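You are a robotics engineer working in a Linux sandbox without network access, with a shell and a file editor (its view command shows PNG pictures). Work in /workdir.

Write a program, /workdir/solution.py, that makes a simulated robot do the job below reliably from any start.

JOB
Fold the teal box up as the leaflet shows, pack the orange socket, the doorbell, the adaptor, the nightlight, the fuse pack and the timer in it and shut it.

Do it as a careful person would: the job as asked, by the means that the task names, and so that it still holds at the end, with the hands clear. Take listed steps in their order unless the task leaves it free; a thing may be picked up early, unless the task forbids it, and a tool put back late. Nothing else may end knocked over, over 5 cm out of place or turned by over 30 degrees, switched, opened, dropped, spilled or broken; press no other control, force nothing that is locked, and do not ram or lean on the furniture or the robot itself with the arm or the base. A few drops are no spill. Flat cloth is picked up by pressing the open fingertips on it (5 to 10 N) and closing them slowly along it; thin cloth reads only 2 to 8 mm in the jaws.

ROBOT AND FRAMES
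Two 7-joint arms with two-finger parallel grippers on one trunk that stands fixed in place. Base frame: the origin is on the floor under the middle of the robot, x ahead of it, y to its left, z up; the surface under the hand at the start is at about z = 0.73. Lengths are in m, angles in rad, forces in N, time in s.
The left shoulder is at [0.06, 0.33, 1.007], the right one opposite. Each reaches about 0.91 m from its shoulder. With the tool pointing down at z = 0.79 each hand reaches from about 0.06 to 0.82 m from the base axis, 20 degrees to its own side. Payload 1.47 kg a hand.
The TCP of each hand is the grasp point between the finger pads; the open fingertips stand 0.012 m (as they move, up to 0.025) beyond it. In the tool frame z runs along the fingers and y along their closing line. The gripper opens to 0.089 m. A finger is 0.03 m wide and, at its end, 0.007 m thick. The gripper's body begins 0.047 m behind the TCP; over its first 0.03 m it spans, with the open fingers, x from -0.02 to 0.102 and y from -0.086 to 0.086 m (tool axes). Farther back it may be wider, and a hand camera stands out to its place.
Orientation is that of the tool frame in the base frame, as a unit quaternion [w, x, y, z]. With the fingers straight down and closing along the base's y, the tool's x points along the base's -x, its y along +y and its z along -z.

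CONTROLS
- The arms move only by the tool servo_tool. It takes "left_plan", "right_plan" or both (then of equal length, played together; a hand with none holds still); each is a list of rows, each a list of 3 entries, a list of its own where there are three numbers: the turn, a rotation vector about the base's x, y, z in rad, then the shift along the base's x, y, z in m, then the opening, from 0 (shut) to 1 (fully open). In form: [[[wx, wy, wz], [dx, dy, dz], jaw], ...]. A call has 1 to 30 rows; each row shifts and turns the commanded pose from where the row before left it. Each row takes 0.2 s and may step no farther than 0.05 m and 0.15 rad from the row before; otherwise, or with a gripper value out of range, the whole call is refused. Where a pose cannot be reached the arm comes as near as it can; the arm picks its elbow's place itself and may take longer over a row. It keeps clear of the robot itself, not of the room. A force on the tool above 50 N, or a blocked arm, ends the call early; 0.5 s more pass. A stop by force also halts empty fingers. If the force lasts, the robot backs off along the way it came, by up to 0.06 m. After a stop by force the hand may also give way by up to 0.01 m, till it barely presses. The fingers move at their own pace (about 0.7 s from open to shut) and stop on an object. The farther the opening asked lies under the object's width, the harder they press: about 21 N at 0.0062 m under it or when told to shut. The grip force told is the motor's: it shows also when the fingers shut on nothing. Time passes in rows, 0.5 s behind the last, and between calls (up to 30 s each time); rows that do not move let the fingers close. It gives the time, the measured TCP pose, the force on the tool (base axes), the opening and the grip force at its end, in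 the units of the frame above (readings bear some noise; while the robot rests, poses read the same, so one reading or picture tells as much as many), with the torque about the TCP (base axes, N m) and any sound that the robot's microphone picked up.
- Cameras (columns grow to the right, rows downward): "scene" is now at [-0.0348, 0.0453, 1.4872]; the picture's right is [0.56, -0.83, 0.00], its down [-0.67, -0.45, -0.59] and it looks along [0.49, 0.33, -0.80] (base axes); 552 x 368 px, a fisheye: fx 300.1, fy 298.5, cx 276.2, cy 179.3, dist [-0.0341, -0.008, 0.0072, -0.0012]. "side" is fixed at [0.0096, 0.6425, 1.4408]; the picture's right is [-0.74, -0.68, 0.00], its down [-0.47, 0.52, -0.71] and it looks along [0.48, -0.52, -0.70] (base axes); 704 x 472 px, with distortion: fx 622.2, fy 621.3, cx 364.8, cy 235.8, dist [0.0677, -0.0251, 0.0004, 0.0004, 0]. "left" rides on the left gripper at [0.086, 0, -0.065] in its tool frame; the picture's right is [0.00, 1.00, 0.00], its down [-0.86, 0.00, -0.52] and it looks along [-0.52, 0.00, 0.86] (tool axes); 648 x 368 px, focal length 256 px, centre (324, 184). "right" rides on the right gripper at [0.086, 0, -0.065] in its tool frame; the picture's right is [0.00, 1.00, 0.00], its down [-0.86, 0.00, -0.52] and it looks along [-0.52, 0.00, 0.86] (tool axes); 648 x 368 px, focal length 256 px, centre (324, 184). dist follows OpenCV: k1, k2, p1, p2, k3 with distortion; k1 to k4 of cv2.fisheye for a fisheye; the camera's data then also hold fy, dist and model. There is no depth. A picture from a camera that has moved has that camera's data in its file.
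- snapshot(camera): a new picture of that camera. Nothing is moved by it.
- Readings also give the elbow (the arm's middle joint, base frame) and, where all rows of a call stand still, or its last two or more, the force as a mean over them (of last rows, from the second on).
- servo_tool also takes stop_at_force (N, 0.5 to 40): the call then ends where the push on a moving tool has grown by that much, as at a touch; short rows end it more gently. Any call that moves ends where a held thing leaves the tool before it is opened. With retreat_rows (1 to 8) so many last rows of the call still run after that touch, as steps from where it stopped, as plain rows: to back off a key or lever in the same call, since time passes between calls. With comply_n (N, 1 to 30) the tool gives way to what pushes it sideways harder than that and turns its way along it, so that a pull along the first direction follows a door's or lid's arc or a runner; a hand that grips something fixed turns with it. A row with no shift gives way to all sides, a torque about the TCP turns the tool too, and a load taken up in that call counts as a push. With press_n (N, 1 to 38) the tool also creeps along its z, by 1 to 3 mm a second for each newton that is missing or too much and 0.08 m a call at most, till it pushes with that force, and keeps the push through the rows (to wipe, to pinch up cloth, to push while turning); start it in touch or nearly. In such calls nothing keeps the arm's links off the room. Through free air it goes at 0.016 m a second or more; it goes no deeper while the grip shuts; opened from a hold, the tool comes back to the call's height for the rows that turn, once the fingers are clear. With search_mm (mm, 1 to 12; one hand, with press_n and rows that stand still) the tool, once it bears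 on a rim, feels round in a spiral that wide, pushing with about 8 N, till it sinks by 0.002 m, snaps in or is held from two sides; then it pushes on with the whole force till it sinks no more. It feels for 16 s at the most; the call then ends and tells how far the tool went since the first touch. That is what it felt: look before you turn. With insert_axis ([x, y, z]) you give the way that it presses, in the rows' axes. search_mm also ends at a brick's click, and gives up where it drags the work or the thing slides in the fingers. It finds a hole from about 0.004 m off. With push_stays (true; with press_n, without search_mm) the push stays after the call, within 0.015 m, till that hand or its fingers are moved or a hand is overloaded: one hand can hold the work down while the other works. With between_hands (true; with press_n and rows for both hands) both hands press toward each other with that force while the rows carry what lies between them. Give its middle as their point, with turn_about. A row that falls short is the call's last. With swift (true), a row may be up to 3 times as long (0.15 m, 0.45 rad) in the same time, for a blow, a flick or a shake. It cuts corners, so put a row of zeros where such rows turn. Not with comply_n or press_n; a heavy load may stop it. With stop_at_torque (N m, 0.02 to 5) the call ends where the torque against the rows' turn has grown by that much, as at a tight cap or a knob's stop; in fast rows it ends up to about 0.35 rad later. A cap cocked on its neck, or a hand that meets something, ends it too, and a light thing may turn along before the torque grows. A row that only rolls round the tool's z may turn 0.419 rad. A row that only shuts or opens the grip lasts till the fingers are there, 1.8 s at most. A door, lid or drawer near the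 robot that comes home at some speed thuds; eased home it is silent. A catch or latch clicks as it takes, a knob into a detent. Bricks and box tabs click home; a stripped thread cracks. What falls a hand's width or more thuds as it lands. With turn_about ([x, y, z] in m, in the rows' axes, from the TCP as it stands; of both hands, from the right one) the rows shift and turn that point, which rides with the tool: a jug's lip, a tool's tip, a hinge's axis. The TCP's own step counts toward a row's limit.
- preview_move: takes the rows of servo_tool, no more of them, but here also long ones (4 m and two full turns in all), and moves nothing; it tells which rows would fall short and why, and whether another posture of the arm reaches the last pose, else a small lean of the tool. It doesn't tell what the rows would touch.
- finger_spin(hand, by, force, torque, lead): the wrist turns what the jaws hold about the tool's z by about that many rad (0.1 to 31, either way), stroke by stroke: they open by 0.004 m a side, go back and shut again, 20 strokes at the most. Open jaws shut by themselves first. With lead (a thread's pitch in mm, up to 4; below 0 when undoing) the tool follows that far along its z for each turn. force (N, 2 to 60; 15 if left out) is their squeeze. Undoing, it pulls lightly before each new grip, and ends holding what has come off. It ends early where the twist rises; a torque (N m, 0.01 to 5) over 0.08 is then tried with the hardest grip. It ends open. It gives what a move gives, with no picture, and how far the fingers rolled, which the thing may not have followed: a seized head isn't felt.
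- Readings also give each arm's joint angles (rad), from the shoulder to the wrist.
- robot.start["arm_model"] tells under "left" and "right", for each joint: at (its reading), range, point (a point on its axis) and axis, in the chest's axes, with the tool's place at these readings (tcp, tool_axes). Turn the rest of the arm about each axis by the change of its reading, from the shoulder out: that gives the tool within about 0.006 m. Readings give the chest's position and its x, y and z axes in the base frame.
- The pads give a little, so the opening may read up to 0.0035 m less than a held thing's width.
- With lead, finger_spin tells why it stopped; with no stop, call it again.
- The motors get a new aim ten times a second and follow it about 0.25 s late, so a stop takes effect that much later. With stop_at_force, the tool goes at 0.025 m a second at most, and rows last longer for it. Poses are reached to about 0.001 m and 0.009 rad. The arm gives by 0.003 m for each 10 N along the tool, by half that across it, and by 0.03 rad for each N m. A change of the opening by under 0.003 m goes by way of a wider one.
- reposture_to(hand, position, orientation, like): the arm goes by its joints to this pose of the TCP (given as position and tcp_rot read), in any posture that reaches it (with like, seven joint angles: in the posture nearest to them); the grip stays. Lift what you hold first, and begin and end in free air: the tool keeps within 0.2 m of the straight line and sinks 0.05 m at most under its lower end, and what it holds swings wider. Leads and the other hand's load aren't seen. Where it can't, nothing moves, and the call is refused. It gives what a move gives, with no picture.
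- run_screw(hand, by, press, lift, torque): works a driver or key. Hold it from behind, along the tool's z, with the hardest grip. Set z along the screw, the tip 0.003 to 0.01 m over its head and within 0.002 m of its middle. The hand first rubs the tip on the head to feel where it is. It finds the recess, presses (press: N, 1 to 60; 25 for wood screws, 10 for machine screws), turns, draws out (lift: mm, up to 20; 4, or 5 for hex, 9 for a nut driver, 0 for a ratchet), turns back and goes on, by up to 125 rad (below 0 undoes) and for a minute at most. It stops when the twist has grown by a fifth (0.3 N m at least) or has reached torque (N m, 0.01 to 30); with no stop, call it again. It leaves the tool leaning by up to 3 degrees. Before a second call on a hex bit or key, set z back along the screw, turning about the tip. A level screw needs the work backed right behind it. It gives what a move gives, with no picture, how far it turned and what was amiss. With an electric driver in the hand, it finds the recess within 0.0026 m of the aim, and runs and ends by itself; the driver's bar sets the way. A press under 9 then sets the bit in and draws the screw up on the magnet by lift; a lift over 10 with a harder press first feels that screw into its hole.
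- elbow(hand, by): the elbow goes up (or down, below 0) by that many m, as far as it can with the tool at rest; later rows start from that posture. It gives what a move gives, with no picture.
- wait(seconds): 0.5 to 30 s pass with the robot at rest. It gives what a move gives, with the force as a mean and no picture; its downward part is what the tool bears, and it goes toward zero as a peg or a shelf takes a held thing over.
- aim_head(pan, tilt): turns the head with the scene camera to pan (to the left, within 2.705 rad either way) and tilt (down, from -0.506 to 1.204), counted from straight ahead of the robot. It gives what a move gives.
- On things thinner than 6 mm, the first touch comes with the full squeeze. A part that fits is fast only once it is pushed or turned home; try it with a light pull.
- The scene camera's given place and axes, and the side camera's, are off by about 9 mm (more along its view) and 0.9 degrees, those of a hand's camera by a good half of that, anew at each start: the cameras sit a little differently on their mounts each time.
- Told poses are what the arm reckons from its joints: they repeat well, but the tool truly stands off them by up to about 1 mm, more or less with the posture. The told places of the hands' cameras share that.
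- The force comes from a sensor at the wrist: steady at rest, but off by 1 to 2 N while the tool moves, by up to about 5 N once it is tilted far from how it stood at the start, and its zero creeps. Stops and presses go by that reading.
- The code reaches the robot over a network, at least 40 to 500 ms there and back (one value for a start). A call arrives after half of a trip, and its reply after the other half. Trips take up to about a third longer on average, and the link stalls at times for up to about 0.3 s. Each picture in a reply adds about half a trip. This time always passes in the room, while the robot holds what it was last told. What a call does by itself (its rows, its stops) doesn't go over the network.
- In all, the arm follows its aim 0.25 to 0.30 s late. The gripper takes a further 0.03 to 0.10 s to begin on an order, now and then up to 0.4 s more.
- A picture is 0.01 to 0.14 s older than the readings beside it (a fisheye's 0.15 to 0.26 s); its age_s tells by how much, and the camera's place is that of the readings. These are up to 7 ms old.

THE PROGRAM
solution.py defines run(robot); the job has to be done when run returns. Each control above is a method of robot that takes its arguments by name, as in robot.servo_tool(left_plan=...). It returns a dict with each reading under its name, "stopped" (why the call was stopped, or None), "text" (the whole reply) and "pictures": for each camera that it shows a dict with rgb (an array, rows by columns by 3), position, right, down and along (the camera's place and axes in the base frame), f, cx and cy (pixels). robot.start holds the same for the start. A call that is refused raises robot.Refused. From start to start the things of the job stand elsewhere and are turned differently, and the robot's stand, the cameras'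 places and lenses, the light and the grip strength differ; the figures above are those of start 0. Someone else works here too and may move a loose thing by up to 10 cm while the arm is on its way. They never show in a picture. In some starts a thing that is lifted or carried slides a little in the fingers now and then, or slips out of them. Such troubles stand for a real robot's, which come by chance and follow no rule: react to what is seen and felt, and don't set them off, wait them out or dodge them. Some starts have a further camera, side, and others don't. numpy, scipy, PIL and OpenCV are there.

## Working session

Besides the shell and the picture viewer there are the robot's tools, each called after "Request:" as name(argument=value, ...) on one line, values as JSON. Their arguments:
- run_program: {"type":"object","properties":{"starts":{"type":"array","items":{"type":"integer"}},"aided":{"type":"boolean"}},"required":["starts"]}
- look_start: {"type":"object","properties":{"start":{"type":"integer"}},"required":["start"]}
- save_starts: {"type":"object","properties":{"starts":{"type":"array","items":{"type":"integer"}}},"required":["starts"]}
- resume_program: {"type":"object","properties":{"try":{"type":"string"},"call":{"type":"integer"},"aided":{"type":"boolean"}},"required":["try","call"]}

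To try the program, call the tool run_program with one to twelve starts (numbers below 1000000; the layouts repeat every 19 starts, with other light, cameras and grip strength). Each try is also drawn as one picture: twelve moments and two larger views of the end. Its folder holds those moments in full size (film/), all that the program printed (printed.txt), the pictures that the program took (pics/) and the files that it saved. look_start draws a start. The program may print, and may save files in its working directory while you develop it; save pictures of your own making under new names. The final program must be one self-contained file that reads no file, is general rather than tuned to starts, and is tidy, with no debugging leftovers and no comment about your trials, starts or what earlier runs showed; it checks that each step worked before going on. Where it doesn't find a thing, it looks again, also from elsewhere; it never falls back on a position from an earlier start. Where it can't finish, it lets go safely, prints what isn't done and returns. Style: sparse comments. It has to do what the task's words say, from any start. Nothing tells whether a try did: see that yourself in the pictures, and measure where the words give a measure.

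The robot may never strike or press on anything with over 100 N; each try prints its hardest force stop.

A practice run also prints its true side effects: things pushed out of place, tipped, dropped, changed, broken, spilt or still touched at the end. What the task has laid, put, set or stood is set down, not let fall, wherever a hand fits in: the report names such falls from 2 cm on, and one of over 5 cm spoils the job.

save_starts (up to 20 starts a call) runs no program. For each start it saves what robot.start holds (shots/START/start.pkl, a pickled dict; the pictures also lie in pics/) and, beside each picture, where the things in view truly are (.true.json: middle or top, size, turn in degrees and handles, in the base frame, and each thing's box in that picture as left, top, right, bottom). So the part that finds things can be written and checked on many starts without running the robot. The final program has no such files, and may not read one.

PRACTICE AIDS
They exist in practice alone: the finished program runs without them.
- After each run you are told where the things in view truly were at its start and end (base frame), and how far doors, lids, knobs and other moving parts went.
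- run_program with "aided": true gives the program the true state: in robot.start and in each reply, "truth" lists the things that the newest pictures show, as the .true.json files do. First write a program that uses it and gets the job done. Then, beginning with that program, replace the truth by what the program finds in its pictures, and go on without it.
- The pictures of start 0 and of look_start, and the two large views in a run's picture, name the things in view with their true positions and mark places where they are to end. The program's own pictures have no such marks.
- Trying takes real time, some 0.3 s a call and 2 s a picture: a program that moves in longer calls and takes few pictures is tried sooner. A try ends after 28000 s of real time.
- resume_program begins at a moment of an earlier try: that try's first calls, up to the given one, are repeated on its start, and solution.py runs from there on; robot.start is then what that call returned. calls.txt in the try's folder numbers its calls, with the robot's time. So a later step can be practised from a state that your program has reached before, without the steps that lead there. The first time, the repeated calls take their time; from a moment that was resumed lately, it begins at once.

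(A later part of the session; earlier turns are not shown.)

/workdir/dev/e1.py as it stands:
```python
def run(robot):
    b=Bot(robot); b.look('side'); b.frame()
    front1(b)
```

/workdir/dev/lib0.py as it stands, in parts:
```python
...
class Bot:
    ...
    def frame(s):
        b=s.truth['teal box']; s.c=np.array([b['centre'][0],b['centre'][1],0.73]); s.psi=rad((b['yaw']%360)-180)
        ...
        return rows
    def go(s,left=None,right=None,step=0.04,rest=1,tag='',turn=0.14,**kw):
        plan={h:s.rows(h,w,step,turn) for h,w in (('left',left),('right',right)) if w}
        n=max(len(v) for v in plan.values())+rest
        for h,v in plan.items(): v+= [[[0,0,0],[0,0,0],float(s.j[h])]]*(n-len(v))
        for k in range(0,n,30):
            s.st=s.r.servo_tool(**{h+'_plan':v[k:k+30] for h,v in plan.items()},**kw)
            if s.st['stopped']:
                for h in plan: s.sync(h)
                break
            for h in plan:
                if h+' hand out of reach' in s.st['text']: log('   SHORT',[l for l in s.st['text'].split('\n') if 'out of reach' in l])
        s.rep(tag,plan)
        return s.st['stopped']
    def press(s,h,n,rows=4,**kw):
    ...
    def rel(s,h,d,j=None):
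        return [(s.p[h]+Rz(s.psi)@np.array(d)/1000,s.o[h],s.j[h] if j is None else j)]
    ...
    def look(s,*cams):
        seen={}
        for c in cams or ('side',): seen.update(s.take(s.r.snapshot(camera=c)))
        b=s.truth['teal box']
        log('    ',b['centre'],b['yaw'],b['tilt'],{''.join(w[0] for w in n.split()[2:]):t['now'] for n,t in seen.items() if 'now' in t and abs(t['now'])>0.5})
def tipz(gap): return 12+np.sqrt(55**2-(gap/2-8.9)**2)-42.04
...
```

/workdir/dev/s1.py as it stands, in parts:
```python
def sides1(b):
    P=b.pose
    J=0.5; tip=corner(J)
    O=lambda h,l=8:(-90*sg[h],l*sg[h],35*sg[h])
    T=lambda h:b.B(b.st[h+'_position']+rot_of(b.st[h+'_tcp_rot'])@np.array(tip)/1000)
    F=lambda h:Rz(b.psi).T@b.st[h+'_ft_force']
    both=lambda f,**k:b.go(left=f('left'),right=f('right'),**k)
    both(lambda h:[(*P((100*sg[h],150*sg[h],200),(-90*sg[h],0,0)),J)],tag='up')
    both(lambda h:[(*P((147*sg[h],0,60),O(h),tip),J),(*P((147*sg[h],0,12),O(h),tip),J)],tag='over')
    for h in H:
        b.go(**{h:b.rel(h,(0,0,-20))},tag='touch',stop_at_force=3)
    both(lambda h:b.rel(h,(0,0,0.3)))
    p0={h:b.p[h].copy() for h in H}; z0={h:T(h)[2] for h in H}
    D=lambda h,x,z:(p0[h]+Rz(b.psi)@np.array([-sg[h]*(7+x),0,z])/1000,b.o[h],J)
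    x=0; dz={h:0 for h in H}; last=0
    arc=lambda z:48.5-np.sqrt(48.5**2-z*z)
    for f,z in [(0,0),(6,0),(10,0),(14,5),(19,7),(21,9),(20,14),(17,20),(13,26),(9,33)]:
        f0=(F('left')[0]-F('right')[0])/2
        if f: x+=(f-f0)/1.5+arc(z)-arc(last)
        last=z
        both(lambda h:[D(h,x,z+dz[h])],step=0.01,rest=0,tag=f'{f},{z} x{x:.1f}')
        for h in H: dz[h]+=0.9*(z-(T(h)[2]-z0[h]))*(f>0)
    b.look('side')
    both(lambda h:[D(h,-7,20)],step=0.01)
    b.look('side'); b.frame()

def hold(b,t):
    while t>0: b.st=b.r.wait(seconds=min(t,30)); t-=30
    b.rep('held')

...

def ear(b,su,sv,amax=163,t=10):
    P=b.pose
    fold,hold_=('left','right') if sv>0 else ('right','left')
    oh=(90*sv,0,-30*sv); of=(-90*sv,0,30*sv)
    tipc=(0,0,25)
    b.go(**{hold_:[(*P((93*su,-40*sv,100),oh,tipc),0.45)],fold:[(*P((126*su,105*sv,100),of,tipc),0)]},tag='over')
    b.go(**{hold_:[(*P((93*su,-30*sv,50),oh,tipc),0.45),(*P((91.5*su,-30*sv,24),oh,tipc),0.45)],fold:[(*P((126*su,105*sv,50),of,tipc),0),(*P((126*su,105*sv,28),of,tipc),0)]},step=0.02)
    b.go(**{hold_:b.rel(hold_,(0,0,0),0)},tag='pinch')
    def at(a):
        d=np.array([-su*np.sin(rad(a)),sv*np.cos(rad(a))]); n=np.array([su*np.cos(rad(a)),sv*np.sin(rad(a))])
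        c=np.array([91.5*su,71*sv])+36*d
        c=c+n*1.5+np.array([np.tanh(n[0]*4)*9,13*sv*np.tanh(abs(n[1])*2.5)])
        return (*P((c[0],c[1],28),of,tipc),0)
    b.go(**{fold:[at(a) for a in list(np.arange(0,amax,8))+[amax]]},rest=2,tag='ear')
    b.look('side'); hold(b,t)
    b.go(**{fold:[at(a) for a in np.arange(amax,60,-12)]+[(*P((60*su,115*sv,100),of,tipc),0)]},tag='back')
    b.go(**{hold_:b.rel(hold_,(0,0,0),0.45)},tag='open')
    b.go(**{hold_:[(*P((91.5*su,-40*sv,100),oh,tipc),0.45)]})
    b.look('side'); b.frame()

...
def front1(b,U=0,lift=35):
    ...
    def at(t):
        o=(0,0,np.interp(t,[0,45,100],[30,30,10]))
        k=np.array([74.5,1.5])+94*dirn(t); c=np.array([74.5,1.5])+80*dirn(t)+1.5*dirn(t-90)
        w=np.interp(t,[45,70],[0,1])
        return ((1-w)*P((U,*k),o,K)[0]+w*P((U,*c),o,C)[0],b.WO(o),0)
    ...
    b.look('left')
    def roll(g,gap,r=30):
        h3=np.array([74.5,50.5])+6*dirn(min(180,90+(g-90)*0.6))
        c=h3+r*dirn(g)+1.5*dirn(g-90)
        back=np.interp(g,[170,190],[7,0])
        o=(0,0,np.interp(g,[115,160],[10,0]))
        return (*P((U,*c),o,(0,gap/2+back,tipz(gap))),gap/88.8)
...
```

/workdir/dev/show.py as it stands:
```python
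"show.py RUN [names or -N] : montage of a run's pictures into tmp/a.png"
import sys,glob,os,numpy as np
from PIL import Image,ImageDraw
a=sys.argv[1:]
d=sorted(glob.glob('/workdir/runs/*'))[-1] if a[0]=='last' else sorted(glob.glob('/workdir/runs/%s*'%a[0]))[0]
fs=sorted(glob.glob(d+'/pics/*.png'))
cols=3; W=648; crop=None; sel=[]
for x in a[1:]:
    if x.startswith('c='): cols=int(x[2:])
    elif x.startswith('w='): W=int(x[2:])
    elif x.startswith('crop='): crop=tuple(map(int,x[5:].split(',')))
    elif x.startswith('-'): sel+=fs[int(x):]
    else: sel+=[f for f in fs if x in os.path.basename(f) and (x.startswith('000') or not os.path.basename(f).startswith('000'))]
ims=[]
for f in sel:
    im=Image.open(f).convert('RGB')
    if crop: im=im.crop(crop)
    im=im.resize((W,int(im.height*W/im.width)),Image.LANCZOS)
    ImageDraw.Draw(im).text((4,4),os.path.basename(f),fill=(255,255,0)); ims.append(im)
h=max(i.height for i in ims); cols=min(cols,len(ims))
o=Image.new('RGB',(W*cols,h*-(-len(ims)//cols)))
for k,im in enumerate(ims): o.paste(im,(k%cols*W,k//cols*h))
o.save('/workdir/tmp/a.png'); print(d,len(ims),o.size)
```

```bash
cd /workdir && dev/L 250; python3 dev/show.py last -9 c=3 w=520
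```

```text
 [0.423, -0.035, 0.731] -174.0 0 {'rbe': 98.2, 'rs': 81.2, 'rfe': 99.9, 'lfe': 97.7}
[280.9] over |l tcp [-0.2 207.6 83.1] err [-0.2 0.8 0.1] F [0.1 0.3 0.5] gap 0.0 |r tcp [92.5 -42.6 141.8] err [-0.5 -1.2 -1.4] F [0.2 -0.1 -0.6] gap 39.9
[283.0] |l tcp [-0.2 207.2 24.2] err [-0.2 0.4 0.2] F [0.2 -0.1 0.3] gap 0.0 |r tcp [90.5 -32.3 46. ] err [-1. -1. -1.2] F [-0.3 -0.1 -0.1] gap 39.9
[284.5] pinch |r tcp [90.7 -32.4 46.1] err [-0.8 -1. -1.1] F [-0.3 0. -0.2] gap 2.7
[286.0] lift |r tcp [87.4 -32.8 80.7] err [-1.1 -1.5 -1.5] F [-0.1 0.2 -0.9] gap 2.7
 [0.42, -0.035, 0.752] -174.0 9 {'ls': 80.9, 'lbe': 97.5, 'lfe': 97.7, 'rfe': 99.7}
[287.6] in |l tcp [-1.1 187.6 23.6] err [-1.1 4.4 -0.5] F [-1.8 6.6 -0.4] gap 0.0
[290.1] 44 |l tcp [0. 160.2 69.7] err [0. 1.3 -0.1] F [0.2 2.3 0.3] gap 0.0 |r tcp [90.3 -32.4 46.3] err [-1.2 -1.1 -0.9] F [-1. -2.5 0.1] gap 3.3
 [0.421, -0.037, 0.732] -173.0 0 {'iw': 7.9, 'ls': 89.5, 'lbe': 97.5, 'wt': 9.1, 'fw': 36.1, 'lfe': 97.6, 'rfe': 99.6}
[293.4] 100 |l tcp [0.2 75.5 104.4] err [0.2 2.2 0.5] F [-0.1 3.1 0.3] gap 0.0
 [0.422, -0.037, 0.732] -173.0 0 {'iw': 8.5, 'ls': 89.6, 'lbe': 97.5, 'wt': 10.5, 'fw': 90.9, 'lfe': 99.6, 'rfe': 99.6}
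[295.5] 160 |l tcp [0.6 50.7 92.9] err [0.6 0.9 2. ] F [-0.2 2.9 5.1] gap 0.0
 [0.422, -0.038, 0.732] -173.0 0 {'iw': 12.9, 'ls': 89.6, 'wt': 43.5, 'lbe': 97.5, 'fw': 91.3, 'lfe': 111.1, 'rfe': 99.6}
[297.4] 180 |l tcp [0.8 66.3 81.3] err [0.8 -0.9 2.9] F [0.5 0. 5.1] gap 50.1
 [0.421, -0.036, 0.732] -173.0 0 {'iw': 10.9, 'wt': 53.8, 'ls': 89.7, 'lbe': 97.5, 'fw': 91.2, 'lfe': 108.0, 'rfe': 100.4}
[299.2] 220 |l tcp [1. 60.7 62.5] err [1. -1.5 4.6] F [-0.8 -0.6 9.2] gap 38.7
 [0.421, -0.035, 0.732] -173.0 0 {'wt': 76.9, 'iw': 9.6, 'ls': 89.8, 'fw': 89.8, 'lbe': 97.5, 'lfe': 97.9, 'rfe': 104.7, 'rs': 86.2}
[301.1] 260 |l tcp [2.3 66.7 52.9] err [2.3 -2.1 6.8] F [1.2 0.2 12.6] gap 32.1
 [0.421, -0.036, 0.732] -173.0 0 {'wt': 78.6, 'iw': 4.1, 'fw': 88.8, 'ls': 89.7, 'lbe': 97.5, 'lfe': 97.9, 'rfe': 101.6, 'rs': 86.0}
[303.0] pinch |l tcp [2.2 69.4 49.2] err [2.2 -2.1 6.2] F [0.2 0.2 12. ] gap 33.3
 [0.421, -0.036, 0.732] -173.0 0 {'wt': 79.6, 'iw': 5.4, 'fw': 85.0, 'ls': 89.7, 'lbe': 97.5, 'lfe': 97.9, 'rfe': 97.9}
[304.8] open |l tcp [2.3 69.3 53.1] err [0. 0. 0.] F [-0.5 0.5 2.8] gap 35.1 |r tcp [91.2 -30.8 46.3] err [0. 0. 0.] F [-0.3 -0.8 -0.5] gap 39.9 || stopped in row 1 (left hand): the held thing left the tool; the commanded pose is now the measure
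[306.8] |l tcp [2.7 70. 151.4] err [0.5 0.7 -1.7] F [-0.1 0.2 0.3] gap 31.2 |r tcp [91.5 -31. 145.8] err [0.3 -0.2 -0.5] F [-0.2 0. -0.6] gap 39.9
 [0.424, -0.059, 0.732] -173.0 0 {'iw': 1.5, 'wt': 43.1, 'ls': 82.3, 'fw': 50.9, 'lbe': 97.4, 'lfe': 97.8, 'rfe': 99.8, 'rs': 81.1}
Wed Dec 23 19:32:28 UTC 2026
/workdir/runs/018_start9 9 (1560, 1044)
```

View /workdir/tmp/a.png

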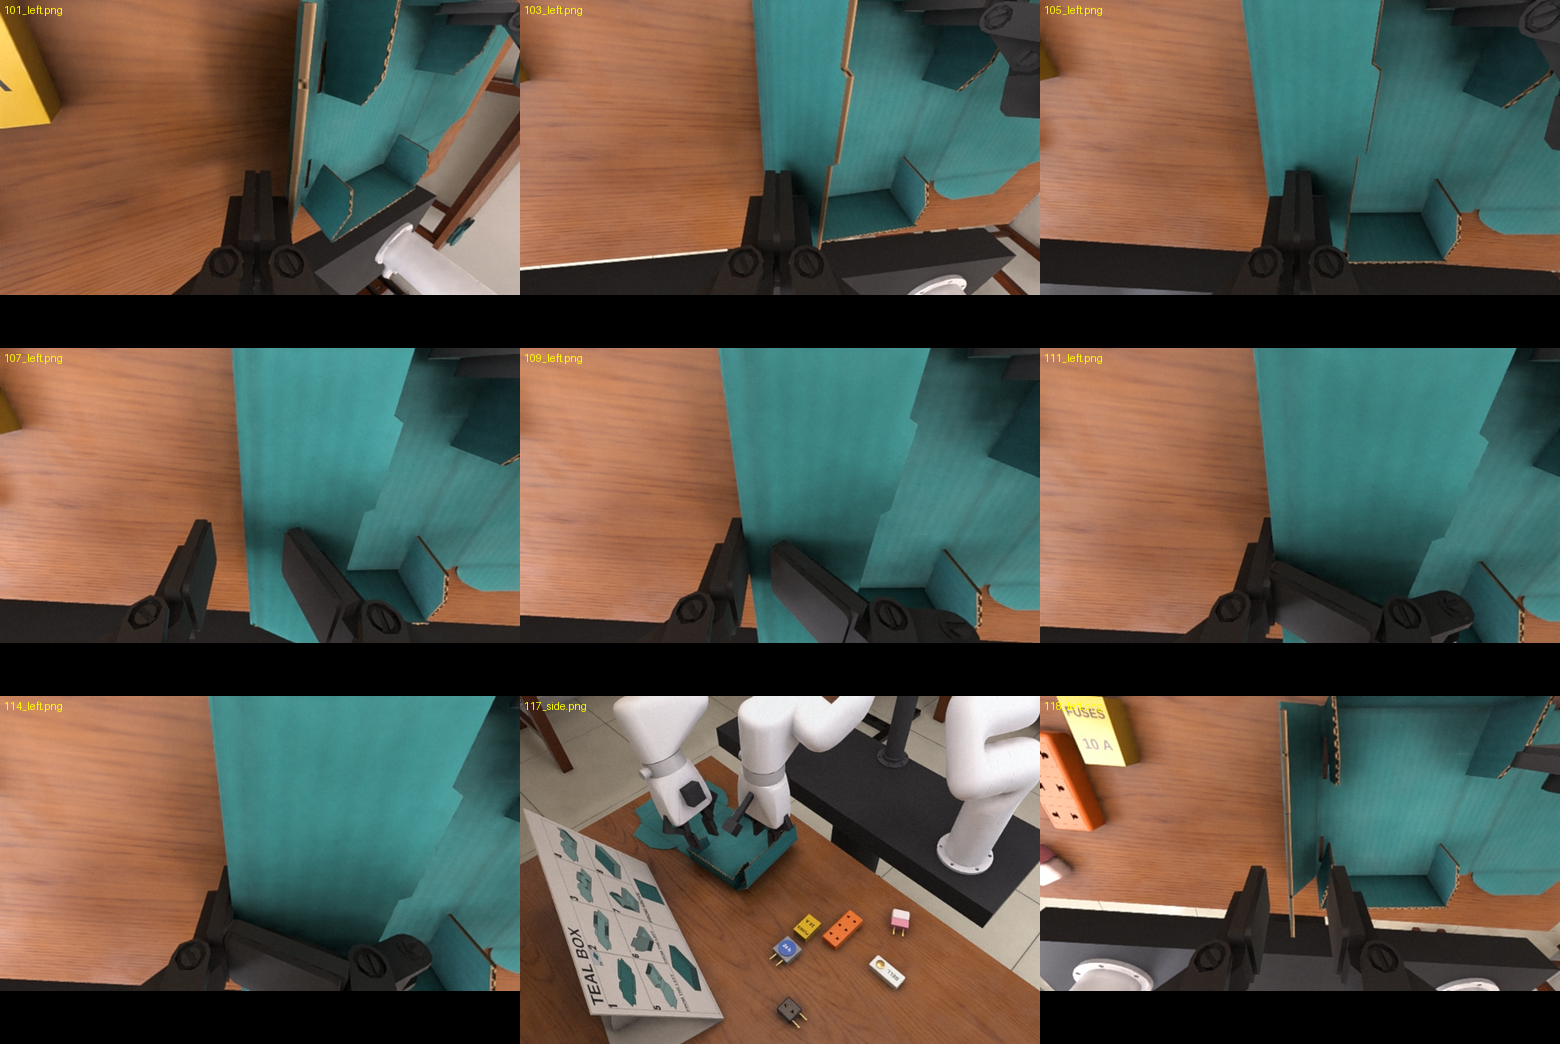

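```bash
cd /workdir
grep -n "wait\|snapshot" runs/014_start9/calls.txt | head -9
python3 - <<'E'
s=open('dev/s1.py').read()
i=s.index('    def roll(g,gap')
s=s[:i]+'''    def tip(v,z,gap,lean=0):
        "pad-side tip corner of the inner finger at (v,z)"
        return (*P((U,v,z),(0,0,lean),(0,gap/2,tipz(gap))),gap/88.8)
    b.go(left=[tip(58,78,0,8),tip(50,72,0,6),tip(44,65,0,3),tip(40,58,0),tip(38,51,0)],tag='175')
    b.look('left')
    b.go(left=[tip(38.5,51,g) for g in (8,16,24,32,40,46)],rest=2,tag='open')
    b.look('left')
    b.go(left=[tip(39,47,46),tip(40,42,42),tip(41,37,38)],tag='205')
    b.look('left')
    b.go(left=[tip(43,33,35),tip(47,29,30),tip(52,25,25)],tag='235')
    b.look('left')
    b.go(left=[tip(57,22,19),tip(62,20,14)],tag='260')
    b.look('left')
    b.go(left=[(*P((U,71.5,18),(0,0,0),tipc),0)],rest=4,tag='pinch')
    b.look('left')
    b.go(left=b.rel(h,(0,0,0),0.45),right=b.rel('right',(0,0,0),0.45),rest=3,tag='open')
    b.go(left=b.rel(h,(0,0,100),0.45),right=b.rel('right',(0,0,100),0.45))
    b.look('side','left')
'''
s=s.replace("amax=163,t=10","amax=150,t=0").replace("b.look('side'); hold(b,t)","b.look('side')").replace("k=np.array([74.5,1.5])+94*","k=np.array([74.5,1.5])+97*")
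open('dev/s1.py','w').write(s)
open('dev/e1.py','w').write('''def run(robot):
    b=Bot(robot); b.look('side'); b.frame()
    for su,sv in [(1,-1),(-1,-1),(1,1),(-1,1)]: ear(b,su,sv)
    front1(b)
''')
E
cat dev/lib0.py dev/s1.py dev/e1.py > solution.py
```

```text
17:17 24.4 s snapshot
19:19 26.3 s snapshot
23:23 34.8 s snapshot
24:24 65.5 s wait
25:25 96.1 s wait
26:26 126.7 s wait
27:27 157.3 s wait
30:30 161.8 s snapshot
35:35 173.2 s snapshot
```

Request:
resume_program(try="014_start9", call=30, aided=true)

```text
start 9: the program ran to its end; ended at 266 s after 64 calls; force stops 0; side effects: none; picture: runs/019_start9/film.png
truly, at the start (base frame, m): teal box middle [0.422, -0.035, 0.731], turned -175.0 degrees; orange socket middle [0.419, 0.262, 0.74], turned -180.0 degrees; teal box inside top [0.422, -0.037, 0.733], turned -175.0 degrees; doorbell middle [0.429, 0.384, 0.74], turned -91.0 degrees; adaptor middle [0.618, 0.311, 0.74], turned -179.0 degrees; nightlight middle [0.321, 0.336, 0.74], turned 120.0 degrees; fuse pack middle [0.469, 0.206, 0.74], turned -88.0 degrees; timer middle [0.543, 0.212, 0.74], turned 88.0 degrees; teal box left side middle [0.538, -0.025, 0.731], turned to 0.0 degrees (shut 90.0, open 0.0); teal box front wall middle [0.413, 0.063, 0.731], turned to -0.0 degrees (shut 90.0, open 0.0); teal box back wall middle [0.431, -0.133, 0.731], turned to -0.0 degrees (shut 90.0, open 0.0); teal box left front ear middle [0.529, 0.075, 0.731], turned to -0.0 degrees (shut 90.0, open 0.0); teal box left back ear middle [0.546, -0.122, 0.731], turned to 0.0 degrees (shut 90.0, open 0.0); teal box wall top middle [0.411, 0.091, 0.731], turned to -0.0 degrees (shut 90.0, open 0.0); teal box inner wall middle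 [0.408, 0.118, 0.731], turned to -0.0 degrees (shut 90.0, open 0.0); teal box right side middle [0.306, -0.045, 0.731], turned to 0.0 degrees (shut 90.0, open 0.0)
truly, at the end (base frame, m): teal box middle [0.418, -0.034, 0.731], turned -174.0 degrees; orange socket middle [0.419, 0.262, 0.74], turned -180.0 degrees; teal box inside top [0.418, -0.036, 0.733], turned -174.0 degrees; doorbell middle [0.429, 0.384, 0.74], turned -91.0 degrees; adaptor middle [0.618, 0.311, 0.74], turned -179.0 degrees; nightlight middle [0.321, 0.336, 0.74], turned 120.0 degrees; fuse pack middle [0.469, 0.206, 0.74], turned -88.0 degrees; timer middle [0.543, 0.212, 0.74], turned 88.0 degrees; teal box inner wall middle [0.409, 0.049, 0.791], turned to 33.1 degrees (shut 90.0, open 0.0); teal box wall top middle [0.407, 0.068, 0.773], turned to 56.7 degrees (shut 90.0, open 0.0); teal box front wall middle [0.408, 0.055, 0.751], turned to 51.5 degrees (shut 90.0, open 0.0); teal box left side middle [0.512, -0.024, 0.756], turned to 82.0 degrees (shut 90.0, open 0.0); teal box left back ear middle [0.494, -0.103, 0.759], turned to 77.9 degrees (shut 90.0, open 0.0); teal box left front ear middle [0.476, 0.048, 0.76], turned to 81.0 degrees (shut 90.0, open 0.0); teal box right front ear middle [0.343, 0.034, 0.76], turned to 80.3 degrees (shut 90.0, open 0.0); teal box right side middle [0.323, -0.045, 0.756], turned to 80.9 degrees (shut 90.0, open 0.0)
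truly, parts that move: teal box left side turns from 90 (shut) to 0 (open) degrees: 0 at the start, 0 to 137.4 on the way, 82 at the end; teal box front wall turns from 90 (shut) to 0 (open) degrees: -0 at the start, -0 to 90.9 on the way, 51.5 at the end; teal box back wall turns from 90 (shut) to 0 (open) degrees: -0 at the start, -0.4 to 0.2 on the way, 0 at the end; teal box left front ear turns from 90 (shut) to 0 (open) degrees: -0 at the start, -4 to 144.2 on the way, 81 at the end; teal box left back ear turns from 90 (shut) to 0 (open) degrees: 0 at the start, -4.2 to 147.9 on the way, 77.9 at the end; teal box wall top turns from 90 (shut) to 0 (open) degrees: -0 at the start, -0 to 96.8 on the way, 56.7 at the end; teal box inner wall turns from 90 (shut) to 0 (open) degrees: -0 at the start, -0 to 60 on the way, 33.1 at the end; teal box right side turns from 90 (shut) to 0 (open) degrees: 0 at the start, 0 to 135.6 on the way, 80.9 at the end
```

```bash
cd /workdir && dev/L 250 | grep -v "over\|back |\] |\|open |r\|pinch |r" | tail -32; python3 dev/show.py last -9 c=3 w=520
```

```text
[211.8] |r tcp [91.5 -53.5 120.6] err [0. -1. -1.1] F [-0. -0.1 -0.8] gap 39.9
 [0.421, -0.034, 0.732] -174.0 0 {'lbe': 78.1, 'lfe': 76.2, 'ls': 82.3, 'rfe': -1.2}
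[216.1] |l tcp [-126.2 117.7 48.7] err [-0.2 0.2 -1. ] F [-0.2 0. 0.4] gap 0.0 |r tcp [-91.6 -42.9 45. ] err [-0.1 -0.4 -0.7] F [-0.6 0.6 -0.6] gap 39.9
[222.6] ear |l tcp [-63.4 64.7 48.9] err [-0.2 0.6 -0.8] F [0.3 0.5 0. ] gap 0.0
 [0.421, -0.034, 0.732] -174.0 0 {'rfe': 146.7, 'rs': 89.8, 'rbe': 77.0, 'lfe': 76.1}
[225.9] back |l tcp [-60.4 127.8 120.4] err [-0.4 0.3 -1.3] F [-0. -0.1 0.6] gap 0.0
[228.7] |r tcp [-91.5 -52.5 121.2] err [0. -0. -0.5] F [0.2 -0. -0.8] gap 39.9
 [0.421, -0.034, 0.732] -174.0 0 {'rbe': 76.9, 'rfe': 77.7, 'rs': 81.2, 'lfe': 76.1}
[238.9] |l tcp [-0.8 206.4 23.4] err [-0.8 -0.3 -0.6] F [-0.7 0.2 1.1] gap 0.0 |r tcp [90.6 -33.4 45.2] err [-0.9 -2. -2. ] F [0.1 0.2 -0.1] gap 39.9
[241.9] lift |r tcp [87.3 -33.5 80.7] err [-1.2 -2.1 -1.5] F [-0.1 0.2 -0.7] gap 2.7
 [0.418, -0.035, 0.751] -174.0 9 {'ls': 80.9, 'lbe': 78.0, 'lfe': 76.0, 'rfe': 77.6}
[243.6] in |l tcp [-1.2 188.2 23.5] err [-1.2 2. -1.2] F [-1.4 4.6 0.3] gap 0.0
[246.0] 44 |l tcp [-0.5 160.9 71.5] err [-0.5 -0.1 -0.4] F [0.3 2.4 0. ] gap 0.0 |r tcp [90.5 -33.8 46.1] err [-1. -2.5 -1.1] F [-0.7 -2.3 0.5] gap 3.3
 [0.419, -0.037, 0.732] -173.0 0 {'iw': 9.9, 'ls': 89.1, 'lbe': 78.0, 'wt': 11.1, 'fw': 33.4, 'lfe': 84.3, 'rfe': 77.5}
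[249.3] 100 |l tcp [-0.1 73.7 103.3] err [-0.1 0.4 -0.6] F [0.3 3.5 0.4] gap 0.0
 [0.42, -0.037, 0.732] -173.0 0 {'iw': 9.5, 'ls': 89.6, 'wt': 11.2, 'lbe': 78.0, 'fw': 90.6, 'lfe': 90.1, 'rfe': 91.9}
[251.4] 175 |l tcp [0.9 37.5 76.6] err [0.9 -0.5 1.4] F [0.3 2.7 5.6] gap 0.0
 [0.42, -0.04, 0.731] -173.0 0 {'iw': 13.8, 'wt': 77.7, 'ls': 89.6, 'lbe': 78.0, 'fw': 90.8, 'lfe': 97.6, 'rfe': 100.7, 'rs': 87.5}
[253.9] open |l tcp [-0.2 59. 74.5] err [-0.2 -2.5 0.4] F [0.6 -1.4 3.3] gap 47.1
 [0.419, -0.035, 0.731] -174.0 0 {'iw': 12.2, 'wt': 91.1, 'ls': 89.6, 'fw': 77.4, 'lbe': 78.0, 'lfe': 88.8, 'rfe': 88.7, 'rs': 89.1}
[256.1] 205 |l tcp [0.9 61.7 67.3] err [0.9 1.7 6.3] F [-5.6 9.1 20.5] gap 43.5
 [0.42, -0.035, 0.731] -174.0 0 {'wt': 94.2, 'iw': 12.9, 'ls': 89.9, 'fw': 90.6, 'lbe': 78.0, 'lfe': 91.2, 'rfe': 92.4, 'rs': 89.9}
[258.4] 235 |l tcp [2.6 68.9 54.5] err [2.6 4.4 4.7] F [-2.8 12.8 16.5] gap 44.4
 [0.422, -0.039, 0.731] -173.0 0 {'wt': 96.8, 'fw': 90.6, 'iw': 56.9, 'ls': 90.2, 'lbe': 78.0, 'lfe': 91.4, 'rfe': 92.2}
[259.9] 260 |l tcp [2.4 69.5 51.7] err [2.4 0.5 6.8] F [-1.5 7.4 19.7] gap 45.6
 [0.422, -0.039, 0.731] -173.0 0 {'wt': 96.8, 'fw': 90.6, 'iw': 59.8, 'ls': 90.2, 'lbe': 78.0, 'lfe': 91.6, 'rfe': 92.1}
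[261.7] pinch |l tcp [2.2 69.9 50.9] err [2.2 -1.6 7.9] F [-0.5 4.1 19.9] gap 45.9
 [0.422, -0.039, 0.731] -173.0 0 {'wt': 96.8, 'fw': 90.6, 'iw': 59.8, 'ls': 90.2, 'lbe': 78.0, 'lfe': 91.3, 'rfe': 91.5}
[264.4] open |l tcp [2.5 69.3 48.7] err [2.5 -2.2 5.7] F [-0.4 2.6 15.3] gap 48.3 |r tcp [90.6 -33.3 45.7] err [-0.9 -1.9 -1.5] F [-0. -0.2 -0.5] gap 39.9
[265.7] |l tcp [0.6 70.6 104.8] err [0. 0. 0.] F [0.1 0.8 3.2] gap 38.4 |r tcp [91.6 -32.2 111.1] err [0. 0. 0.] F [-1.4 -0.8 3.9] gap 39.9 || stopped in row 4 (left hand): the held thing left the tool; the commanded pose is now the measured on
 [0.418, -0.034, 0.731] -174.0 0 {'iw': 33.1, 'wt': 56.7, 'fw': 51.5, 'ls': 82.0, 'lbe': 77.9, 'lfe': 81.0, 'rfe': 80.3, 'rs': 80.9}
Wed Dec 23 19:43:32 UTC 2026
/workdir/runs/019_start9 9 (1560, 1044)
```

View /workdir/tmp/a.png

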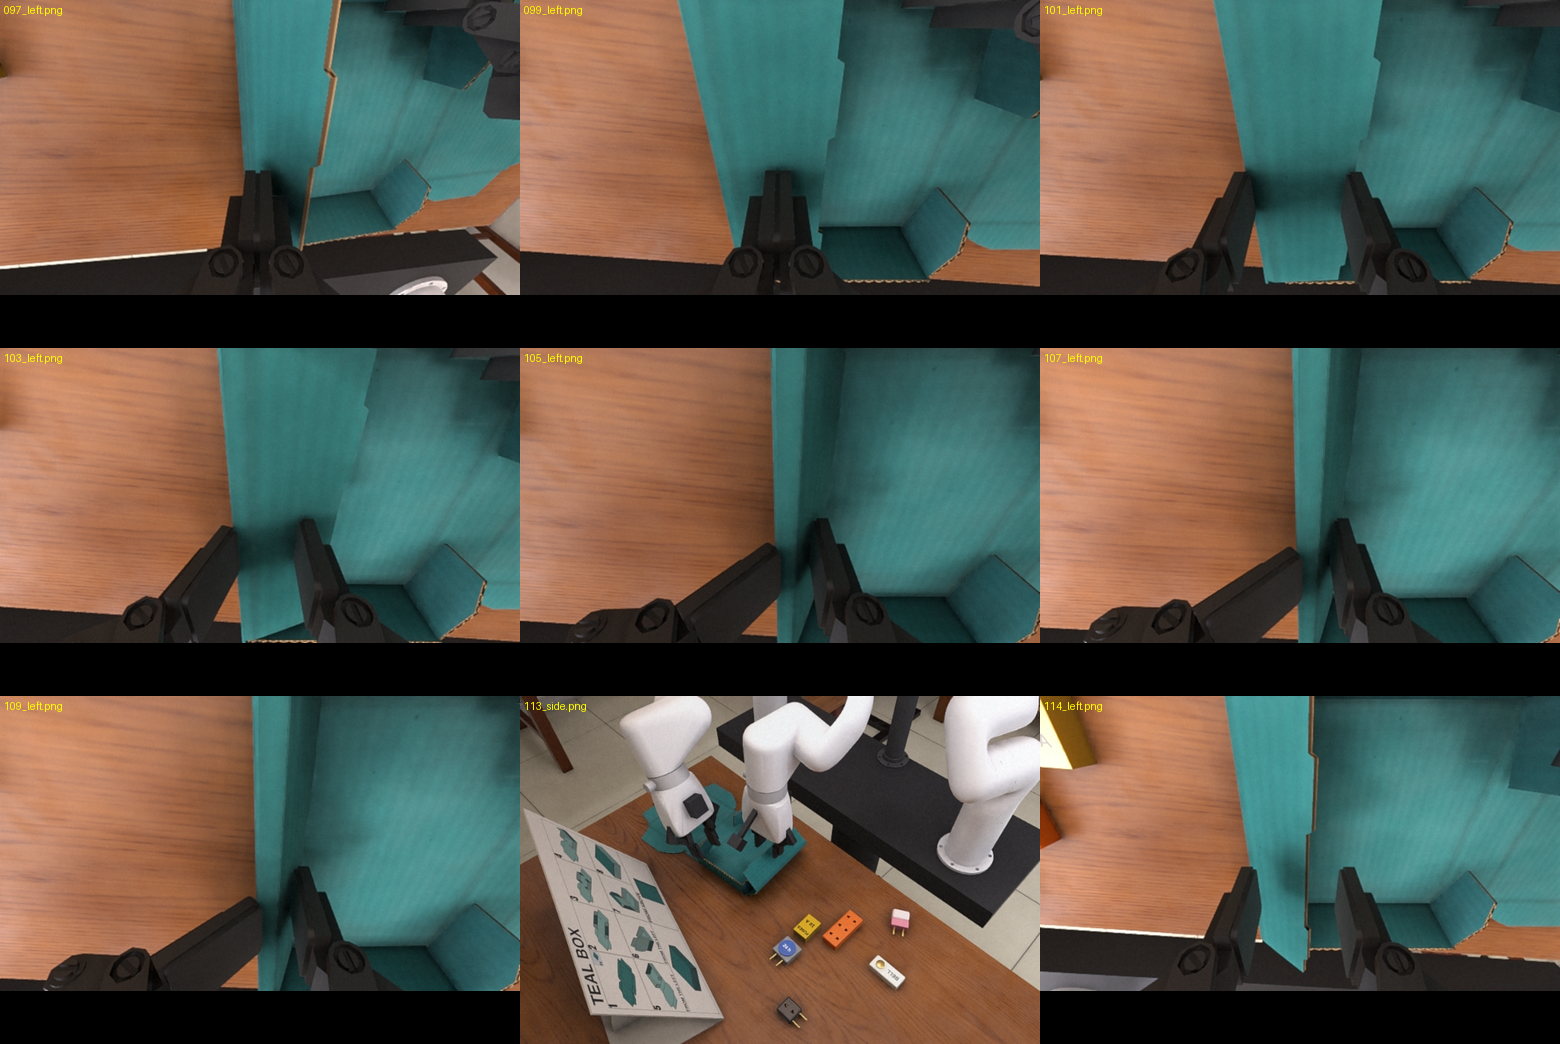

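```bash
cd /workdir && grep -n snapshot runs/019_start9/calls.txt | tail -12 | head -5; python3 - <<'E'
s=open('dev/s1.py').read()
i=s.index("    b.go(left=[tip(58,78")
j=s.index("    b.go(left=[(*P((U,71.5,18)")
s=s[:i]+'''    b.go(left=[tip(58,78,0,8),tip(50,72,0,6),tip(44,65,0,3),tip(40,58,0),tip(39,56,0,-3)],tag='172')
    b.look('left')
    b.go(left=[tip(39,56,g,-3) for g in (8,16,24,32,40,48,56)],rest=2,tag='open')
    b.look('left')
    b.go(left=[tip(39,51,56),tip(39,45,56)],tag='190')
    b.look('left')
    b.go(left=[tip(39,44,50),tip(39,43,44),tip(40,40,39)],tag='200')
    b.look('left')
    b.go(left=[tip(42,35,35),tip(46,30,31),tip(52,25,25)],tag='235')
    b.look('left')
    b.go(left=[tip(57,22,19),tip(62,20,14)],tag='260')
    b.look('left')
'''+s[j:]
open('dev/s1.py','w').write(s)
open('dev/e1.py','w').write('''def run(robot):
    b=Bot(robot); b.look('side'); b.frame()
    front1(b)
''')
E
cat dev/lib0.py dev/s1.py dev/e1.py > solution.py
```

```text
67:67 228.8 s snapshot
73:73 242.0 s snapshot
76:76 246.2 s snapshot
78:78 249.4 s snapshot
80:80 251.5 s snapshot
```

Request:
resume_program(try="019_start9", call=67, aided=true)

```text
start 9: the program ran to its end; ended at 267 s after 30 calls; force stops 0; side effects: none; picture: runs/020_start9/film.png
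truly, at the start (base frame, m): teal box middle [0.422, -0.035, 0.731], turned -175.0 degrees; orange socket middle [0.419, 0.262, 0.74], turned -180.0 degrees; teal box inside top [0.422, -0.037, 0.733], turned -175.0 degrees; doorbell middle [0.429, 0.384, 0.74], turned -91.0 degrees; adaptor middle [0.618, 0.311, 0.74], turned -179.0 degrees; nightlight middle [0.321, 0.336, 0.74], turned 120.0 degrees; fuse pack middle [0.469, 0.206, 0.74], turned -88.0 degrees; timer middle [0.543, 0.212, 0.74], turned 88.0 degrees; teal box left side middle [0.538, -0.025, 0.731], turned to 0.0 degrees (shut 90.0, open 0.0); teal box front wall middle [0.413, 0.063, 0.731], turned to -0.0 degrees (shut 90.0, open 0.0); teal box back wall middle [0.431, -0.133, 0.731], turned to -0.0 degrees (shut 90.0, open 0.0); teal box left front ear middle [0.529, 0.075, 0.731], turned to -0.0 degrees (shut 90.0, open 0.0); teal box left back ear middle [0.546, -0.122, 0.731], turned to 0.0 degrees (shut 90.0, open 0.0); teal box wall top middle [0.411, 0.091, 0.731], turned to -0.0 degrees (shut 90.0, open 0.0); teal box inner wall middle [0.408, 0.118, 0.731], turned to -0.0 degrees (shut 90.0, open 0.0); teal box right side middle [0.306, -0.045, 0.731], turned to 0.0 degrees (shut 90.0, open 0.0)
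truly, at the end (base frame, m): teal box middle [0.418, -0.027, 0.731], turned -174.0 degrees; orange socket middle [0.419, 0.262, 0.74], turned -180.0 degrees; teal box inside top [0.418, -0.029, 0.733], turned -174.0 degrees; doorbell middle [0.429, 0.384, 0.74], turned -91.0 degrees; adaptor middle [0.618, 0.311, 0.74], turned -179.0 degrees; nightlight middle [0.321, 0.336, 0.74], turned 120.0 degrees; fuse pack middle [0.469, 0.206, 0.74], turned -88.0 degrees; timer middle [0.543, 0.212, 0.74], turned 88.0 degrees; teal box inner wall middle [0.409, 0.057, 0.792], turned to 32.8 degrees (shut 90.0, open 0.0); teal box wall top middle [0.407, 0.076, 0.773], turned to 56.0 degrees (shut 90.0, open 0.0); teal box front wall middle [0.408, 0.062, 0.751], turned to 50.8 degrees (shut 90.0, open 0.0); teal box left back ear middle [0.494, -0.096, 0.759], turned to 77.9 degrees (shut 90.0, open 0.0); teal box left side middle [0.512, -0.017, 0.756], turned to 82.0 degrees (shut 90.0, open 0.0); teal box left front ear middle [0.476, 0.055, 0.76], turned to 80.8 degrees (shut 90.0, open 0.0); teal box right front ear middle [0.343, 0.041, 0.76], turned to 80.0 degrees (shut 90.0, open 0.0); teal box right side middle [0.323, -0.037, 0.756], turned to 80.9 degrees (shut 90.0, open 0.0)
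truly, parts that move: teal box left side turns from 90 (shut) to 0 (open) degrees: 0 at the start, 0 to 90.1 on the way, 82 at the end; teal box front wall turns from 90 (shut) to 0 (open) degrees: -0 at the start, -0 to 90.7 on the way, 50.8 at the end; teal box back wall turns from 90 (shut) to 0 (open) degrees: -0 at the start, -0.4 to 0.3 on the way, -0 at the end; teal box left front ear turns from 90 (shut) to 0 (open) degrees: -0 at the start, -1 to 144.2 on the way, 80.8 at the end; teal box left back ear turns from 90 (shut) to 0 (open) degrees: 0 at the start, -1 to 147.9 on the way, 77.9 at the end; teal box wall top turns from 90 (shut) to 0 (open) degrees: -0 at the start, -0 to 97.4 on the way, 56 at the end; teal box inner wall turns from 90 (shut) to 0 (open) degrees: -0 at the start, -0 to 62.4 on the way, 32.8 at the end; teal box right side turns from 90 (shut) to 0 (open) degrees: 0 at the start, 0 to 90.2 on the way, 80.9 at the end
```

```bash
cd /workdir && dev/L 280 | tail -20; python3 dev/show.py last -9 c=5 w=320 crop=130,60,520,368
```

```text
[249.4] 100 |l tcp [-0.5 74.2 103.1] err [-0.5 0.8 -0.8] F [0.3 3.4 0.3] gap 0.0
 [0.42, -0.037, 0.732] -173.0 0 {'iw': 9.4, 'ls': 89.6, 'wt': 11.5, 'lbe': 78.0, 'fw': 90.6, 'lfe': 90.1, 'rfe': 91.9}
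[251.5] 172 |l tcp [-0. 37.1 80.7] err [-0. -0.6 0.5] F [0.4 2.4 4.4] gap 0.0
 [0.419, -0.038, 0.731] -173.0 0 {'iw': 12.2, 'ls': 89.4, 'wt': 71.8, 'lbe': 78.0, 'fw': 90.7, 'lfe': 94.3, 'rfe': 100.6, 'rs': 85.8}
[254.2] open |l tcp [0.5 64.4 79.8] err [0.5 -1.4 0.8] F [0.8 0.1 3.3] gap 56.4
 [0.419, -0.035, 0.732] -174.0 0 {'wt': 74.9, 'iw': 9.6, 'ls': 89.6, 'fw': 90.5, 'lbe': 78.0, 'lfe': 90.0, 'rfe': 97.3}
[255.6] 190 |l tcp [0.7 65.8 67.6] err [0.7 -1.2 1.1] F [1.2 0.1 3.7] gap 56.7
 [0.419, -0.035, 0.732] -174.0 0 {'wt': 90.1, 'iw': 10.2, 'ls': 89.7, 'fw': 90.5, 'lbe': 78.0, 'lfe': 90.0, 'rfe': 94.4}
[257.3] 200 |l tcp [0.6 58.3 65.4] err [0.6 -1.2 1.5] F [1. -0.2 5.1] gap 39.3
 [0.419, -0.034, 0.731] -174.0 0 {'wt': 97.2, 'iw': 12.1, 'ls': 90.0, 'fw': 87.6, 'lbe': 78.0, 'lfe': 89.9, 'rfe': 90.4, 'rs': 90.0}
[259.3] 235 |l tcp [1.3 62.5 53.9] err [0. 0. 0.] F [0.4 0.8 1.7] gap 26.7 || stopped in row 4 (left hand): the held thing left the tool; the commanded pose is now the measured one
 [0.42, -0.035, 0.732] -174.0 0 {'wt': 97.3, 'iw': 43.6, 'fw': 88.5, 'ls': 90.1, 'lbe': 78.0, 'lfe': 89.5, 'rfe': 89.5, 'rs': 90.2}
[260.8] 260 |l tcp [1.5 66.1 50.6] err [1.5 -2.9 5.7] F [-0.1 -2. 10.9] gap 18.3
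 [0.42, -0.035, 0.731] -174.0 0 {'wt': 97.4, 'iw': 61.5, 'fw': 88.8, 'ls': 90.1, 'lbe': 78.0, 'lfe': 89.5, 'rfe': 89.5, 'rs': 90.2}
[262.7] pinch |l tcp [1.6 66.5 50.5] err [1.6 -5. 7.5] F [-0.4 -4.9 15. ] gap 18.3
 [0.42, -0.035, 0.732] -174.0 0 {'wt': 96.8, 'iw': 62.4, 'fw': 88.7, 'ls': 90.1, 'lbe': 78.0, 'lfe': 89.5, 'rfe': 89.5, 'rs': 90.2}
[265.1] open |l tcp [1.4 66.5 51.1] err [1.4 -5. 8.1] F [-0.4 -0.4 1.9] gap 40.8 |r tcp [90.4 -32.9 46. ] err [-1.1 -1.6 -1.2] F [-0. -0.1 -0.4] gap 39.9
[266.5] |l tcp [0.5 71.9 141.8] err [0.5 0.4 -1.2] F [-0.1 0.4 0.2] gap 40.5 |r tcp [90.6 -33.6 146.7] err [-0.9 -2.2 -0.5] F [0.1 -0. -0.5] gap 39.9
 [0.418, -0.027, 0.731] -174.0 0 {'iw': 32.8, 'wt': 56.0, 'fw': 50.8, 'lbe': 77.9, 'ls': 82.0, 'lfe': 80.8, 'rfe': 80.0, 'rs': 80.9}
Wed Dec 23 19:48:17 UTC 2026
/workdir/runs/020_start9 9 (1600, 504)
```

View /workdir/tmp/a.png

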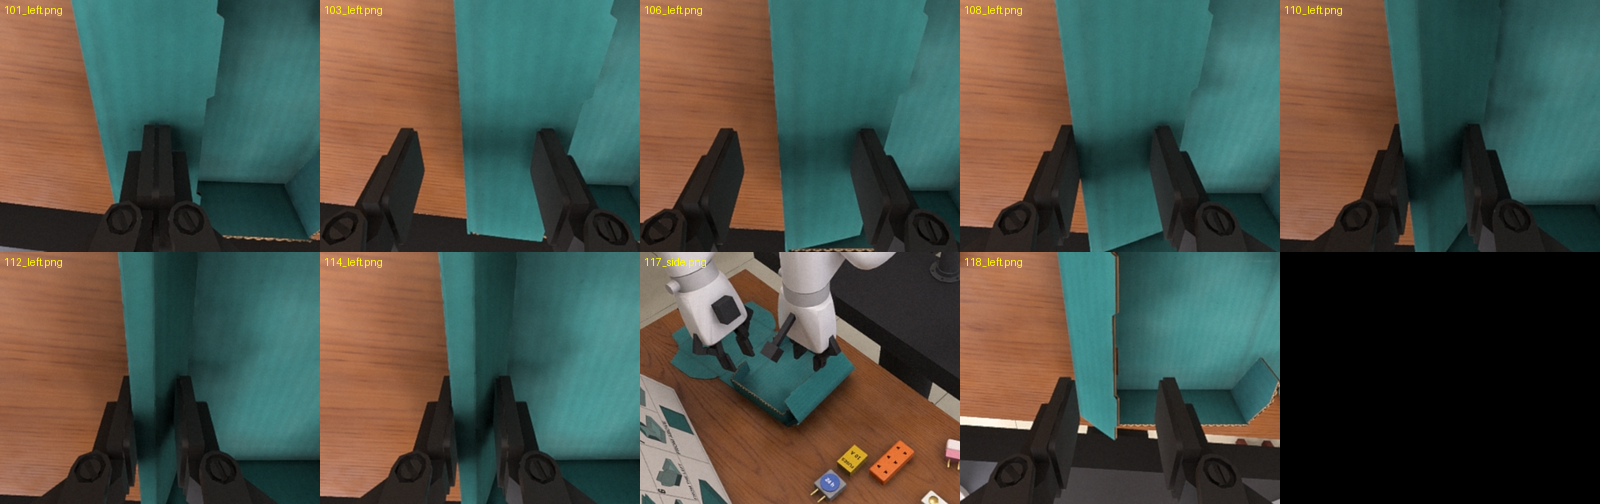

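```bash
cd /workdir && grep -n snapshot runs/020_start9/calls.txt | tail -9; python3 - <<'E'
s=open('dev/lib0.py').read()
s=s.replace("""    def go(s,left=None,right=None,step=0.04,rest=1,tag='',turn=0.14,**kw):
""","""    def go(s,left=None,right=None,**kw):
        for k in range(4):
            why=s.go1(left,right,**kw)
            if not why or 'held thing' not in s.st['text']: return why
            near=lambda w,h: w and w[min(len(w)-1,1+int(np.argmin([np.linalg.norm(q[0]-s.p[h]) for q in w]))):]
            left,right=near(left,'left'),near(right,'right')
    def go1(s,left=None,right=None,step=0.04,rest=1,tag='',turn=0.14,**kw):
""")
s=s.replace("""        for l in s.st['text'].split('\\n'):
            if not l.startswith(('left','right','time','chest','head','truth')):""","""        if len(hands)==1: t+=f" g{s.st[list(hands)[0]+'_gripper_force']:.0f}"
        for l in s.st['text'].split('\\n'):
            if not l.startswith(('left','right','time','chest','head','truth')):""")
open('dev/lib0.py','w').write(s)
open('dev/e1.py','w').write('''def run(robot):
    b=Bot(robot); b.look('side'); b.frame(); P=b.pose; U=0; tipc=(0,0,25); h='left'
    def tip(v,z,gap,lean=0):
        return (*P((U,v,z),(0,0,lean),(0,gap/2,tipz(gap))),gap/88.8)
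    b.j['right']=0
    b.go(left=[tip(39,43,45),tip(40,38,41),tip(42,32,38)],tag='215')
    b.look('left')
    b.go(left=[tip(45,26,35),tip(47,20,32),tip(48,13,32)],tag='240')
    b.look('left')
    b.go(left=[tip(48,14,32)],tag='240')
    for v,g in [(52,26),(56,20),(60,14),(64,8),(67,0)]:
        b.go(left=[tip(v,14,g)],rest=2,tag=str(g))
        b.look('left')
    b.go(left=b.rel(h,(0,4,0)),rest=4,tag='pinch')
    b.look('left')
    b.go(left=b.rel(h,(0,0,0),0.45),right=b.rel('right',(0,0,0),0.45),rest=3,tag='open')
    b.go(left=b.rel(h,(0,0,100),0.45),right=b.rel('right',(0,0,100),0.45))
    b.look('side','left')
''')
E
cat dev/lib0.py dev/s1.py dev/e1.py > solution.py
```

```text
81:81 251.6 s snapshot
83:83 254.3 s snapshot
85:85 255.8 s snapshot
87:87 257.4 s snapshot
89:89 259.4 s snapshot
91:91 260.9 s snapshot
93:93 262.8 s snapshot
96:96 266.7 s snapshot
97:97 266.9 s snapshot
```

Request:
resume_program(try="020_start9", call=85, aided=true)

```text
start 9: the program ran to its end; ended at 275 s after 22 calls; force stops 0; side effects: none; picture: runs/021_start9/film.png
truly, at the start (base frame, m): teal box middle [0.422, -0.035, 0.731], turned -175.0 degrees; orange socket middle [0.419, 0.262, 0.74], turned -180.0 degrees; teal box inside top [0.422, -0.037, 0.733], turned -175.0 degrees; doorbell middle [0.429, 0.384, 0.74], turned -91.0 degrees; adaptor middle [0.618, 0.311, 0.74], turned -179.0 degrees; nightlight middle [0.321, 0.336, 0.74], turned 120.0 degrees; fuse pack middle [0.469, 0.206, 0.74], turned -88.0 degrees; timer middle [0.543, 0.212, 0.74], turned 88.0 degrees; teal box left side middle [0.538, -0.025, 0.731], turned to 0.0 degrees (shut 90.0, open 0.0); teal box front wall middle [0.413, 0.063, 0.731], turned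 to -0.0 degrees (shut 90.0, open 0.0); teal box back wall middle [0.431, -0.133, 0.731], turned to -0.0 degrees (shut 90.0, open 0.0); teal box left front ear middle [0.529, 0.075, 0.731], turned to -0.0 degrees (shut 90.0, open 0.0); teal box left back ear middle [0.546, -0.122, 0.731], turned to 0.0 degrees (shut 90.0, open 0.0); teal box wall top middle [0.411, 0.091, 0.731], turned to -0.0 degrees (shut 90.0, open 0.0); teal box inner wall middle [0.408, 0.118, 0.731], turned to -0.0 degrees (shut 90.0, open 0.0); teal box right side middle [0.306, -0.045, 0.731], turned to 0.0 degrees (shut 90.0, open 0.0)
truly, at the end (base frame, m): teal box middle [0.42, -0.027, 0.731], turned -174.0 degrees; orange socket middle [0.419, 0.262, 0.74], turned -180.0 degrees; teal box inside top [0.42, -0.029, 0.733], turned -174.0 degrees; doorbell middle [0.429, 0.384, 0.74], turned -91.0 degrees; adaptor middle [0.618, 0.311, 0.74], turned -179.0 degrees; nightlight middle [0.321, 0.336, 0.74], turned 120.0 degrees; fuse pack middle [0.469, 0.206, 0.74], turned -88.0 degrees; timer middle [0.543, 0.212, 0.74], turned 88.0 degrees; teal box inner wall middle [0.411, 0.054, 0.787], turned to 45.1 degrees (shut 90.0, open 0.0); teal box wall top middle [0.409, 0.076, 0.773], turned to 55.9 degrees (shut 90.0, open 0.0); teal box front wall middle [0.41, 0.062, 0.751], turned to 50.9 degrees (shut 90.0, open 0.0); teal box right front ear middle [0.345, 0.041, 0.76], turned to 80.1 degrees (shut 90.0, open 0.0); teal box left back ear middle [0.496, -0.096, 0.759], turned to 77.6 degrees (shut 90.0, open 0.0); teal box left side middle [0.514, -0.017, 0.756], turned to 82.0 degrees (shut 90.0, open 0.0); teal box left front ear middle [0.478, 0.055, 0.76], turned to 80.9 degrees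 (shut 90.0, open 0.0); teal box right side middle [0.325, -0.037, 0.756], turned to 81.0 degrees (shut 90.0, open 0.0)
truly, parts that move: teal box left side turns from 90 (shut) to 0 (open) degrees: 0 at the start, 0 to 90.1 on the way, 82 at the end; teal box front wall turns from 90 (shut) to 0 (open) degrees: -0 at the start, -0 to 90.7 on the way, 50.9 at the end; teal box back wall turns from 90 (shut) to 0 (open) degrees: -0 at the start, -0.4 to 0.3 on the way, -0 at the end; teal box left front ear turns from 90 (shut) to 0 (open) degrees: -0 at the start, -0 to 94.6 on the way, 80.9 at the end; teal box left back ear turns from 90 (shut) to 0 (open) degrees: 0 at the start, 0 to 78 on the way, 77.6 at the end; teal box wall top turns from 90 (shut) to 0 (open) degrees: -0 at the start, -0 to 97.4 on the way, 55.9 at the end; teal box inner wall turns from 90 (shut) to 0 (open) degrees: -0 at the start, -0 to 81.6 on the way, 45.1 at the end; teal box right side turns from 90 (shut) to 0 (open) degrees: 0 at the start, 0 to 90.1 on the way, 81 at the end
```

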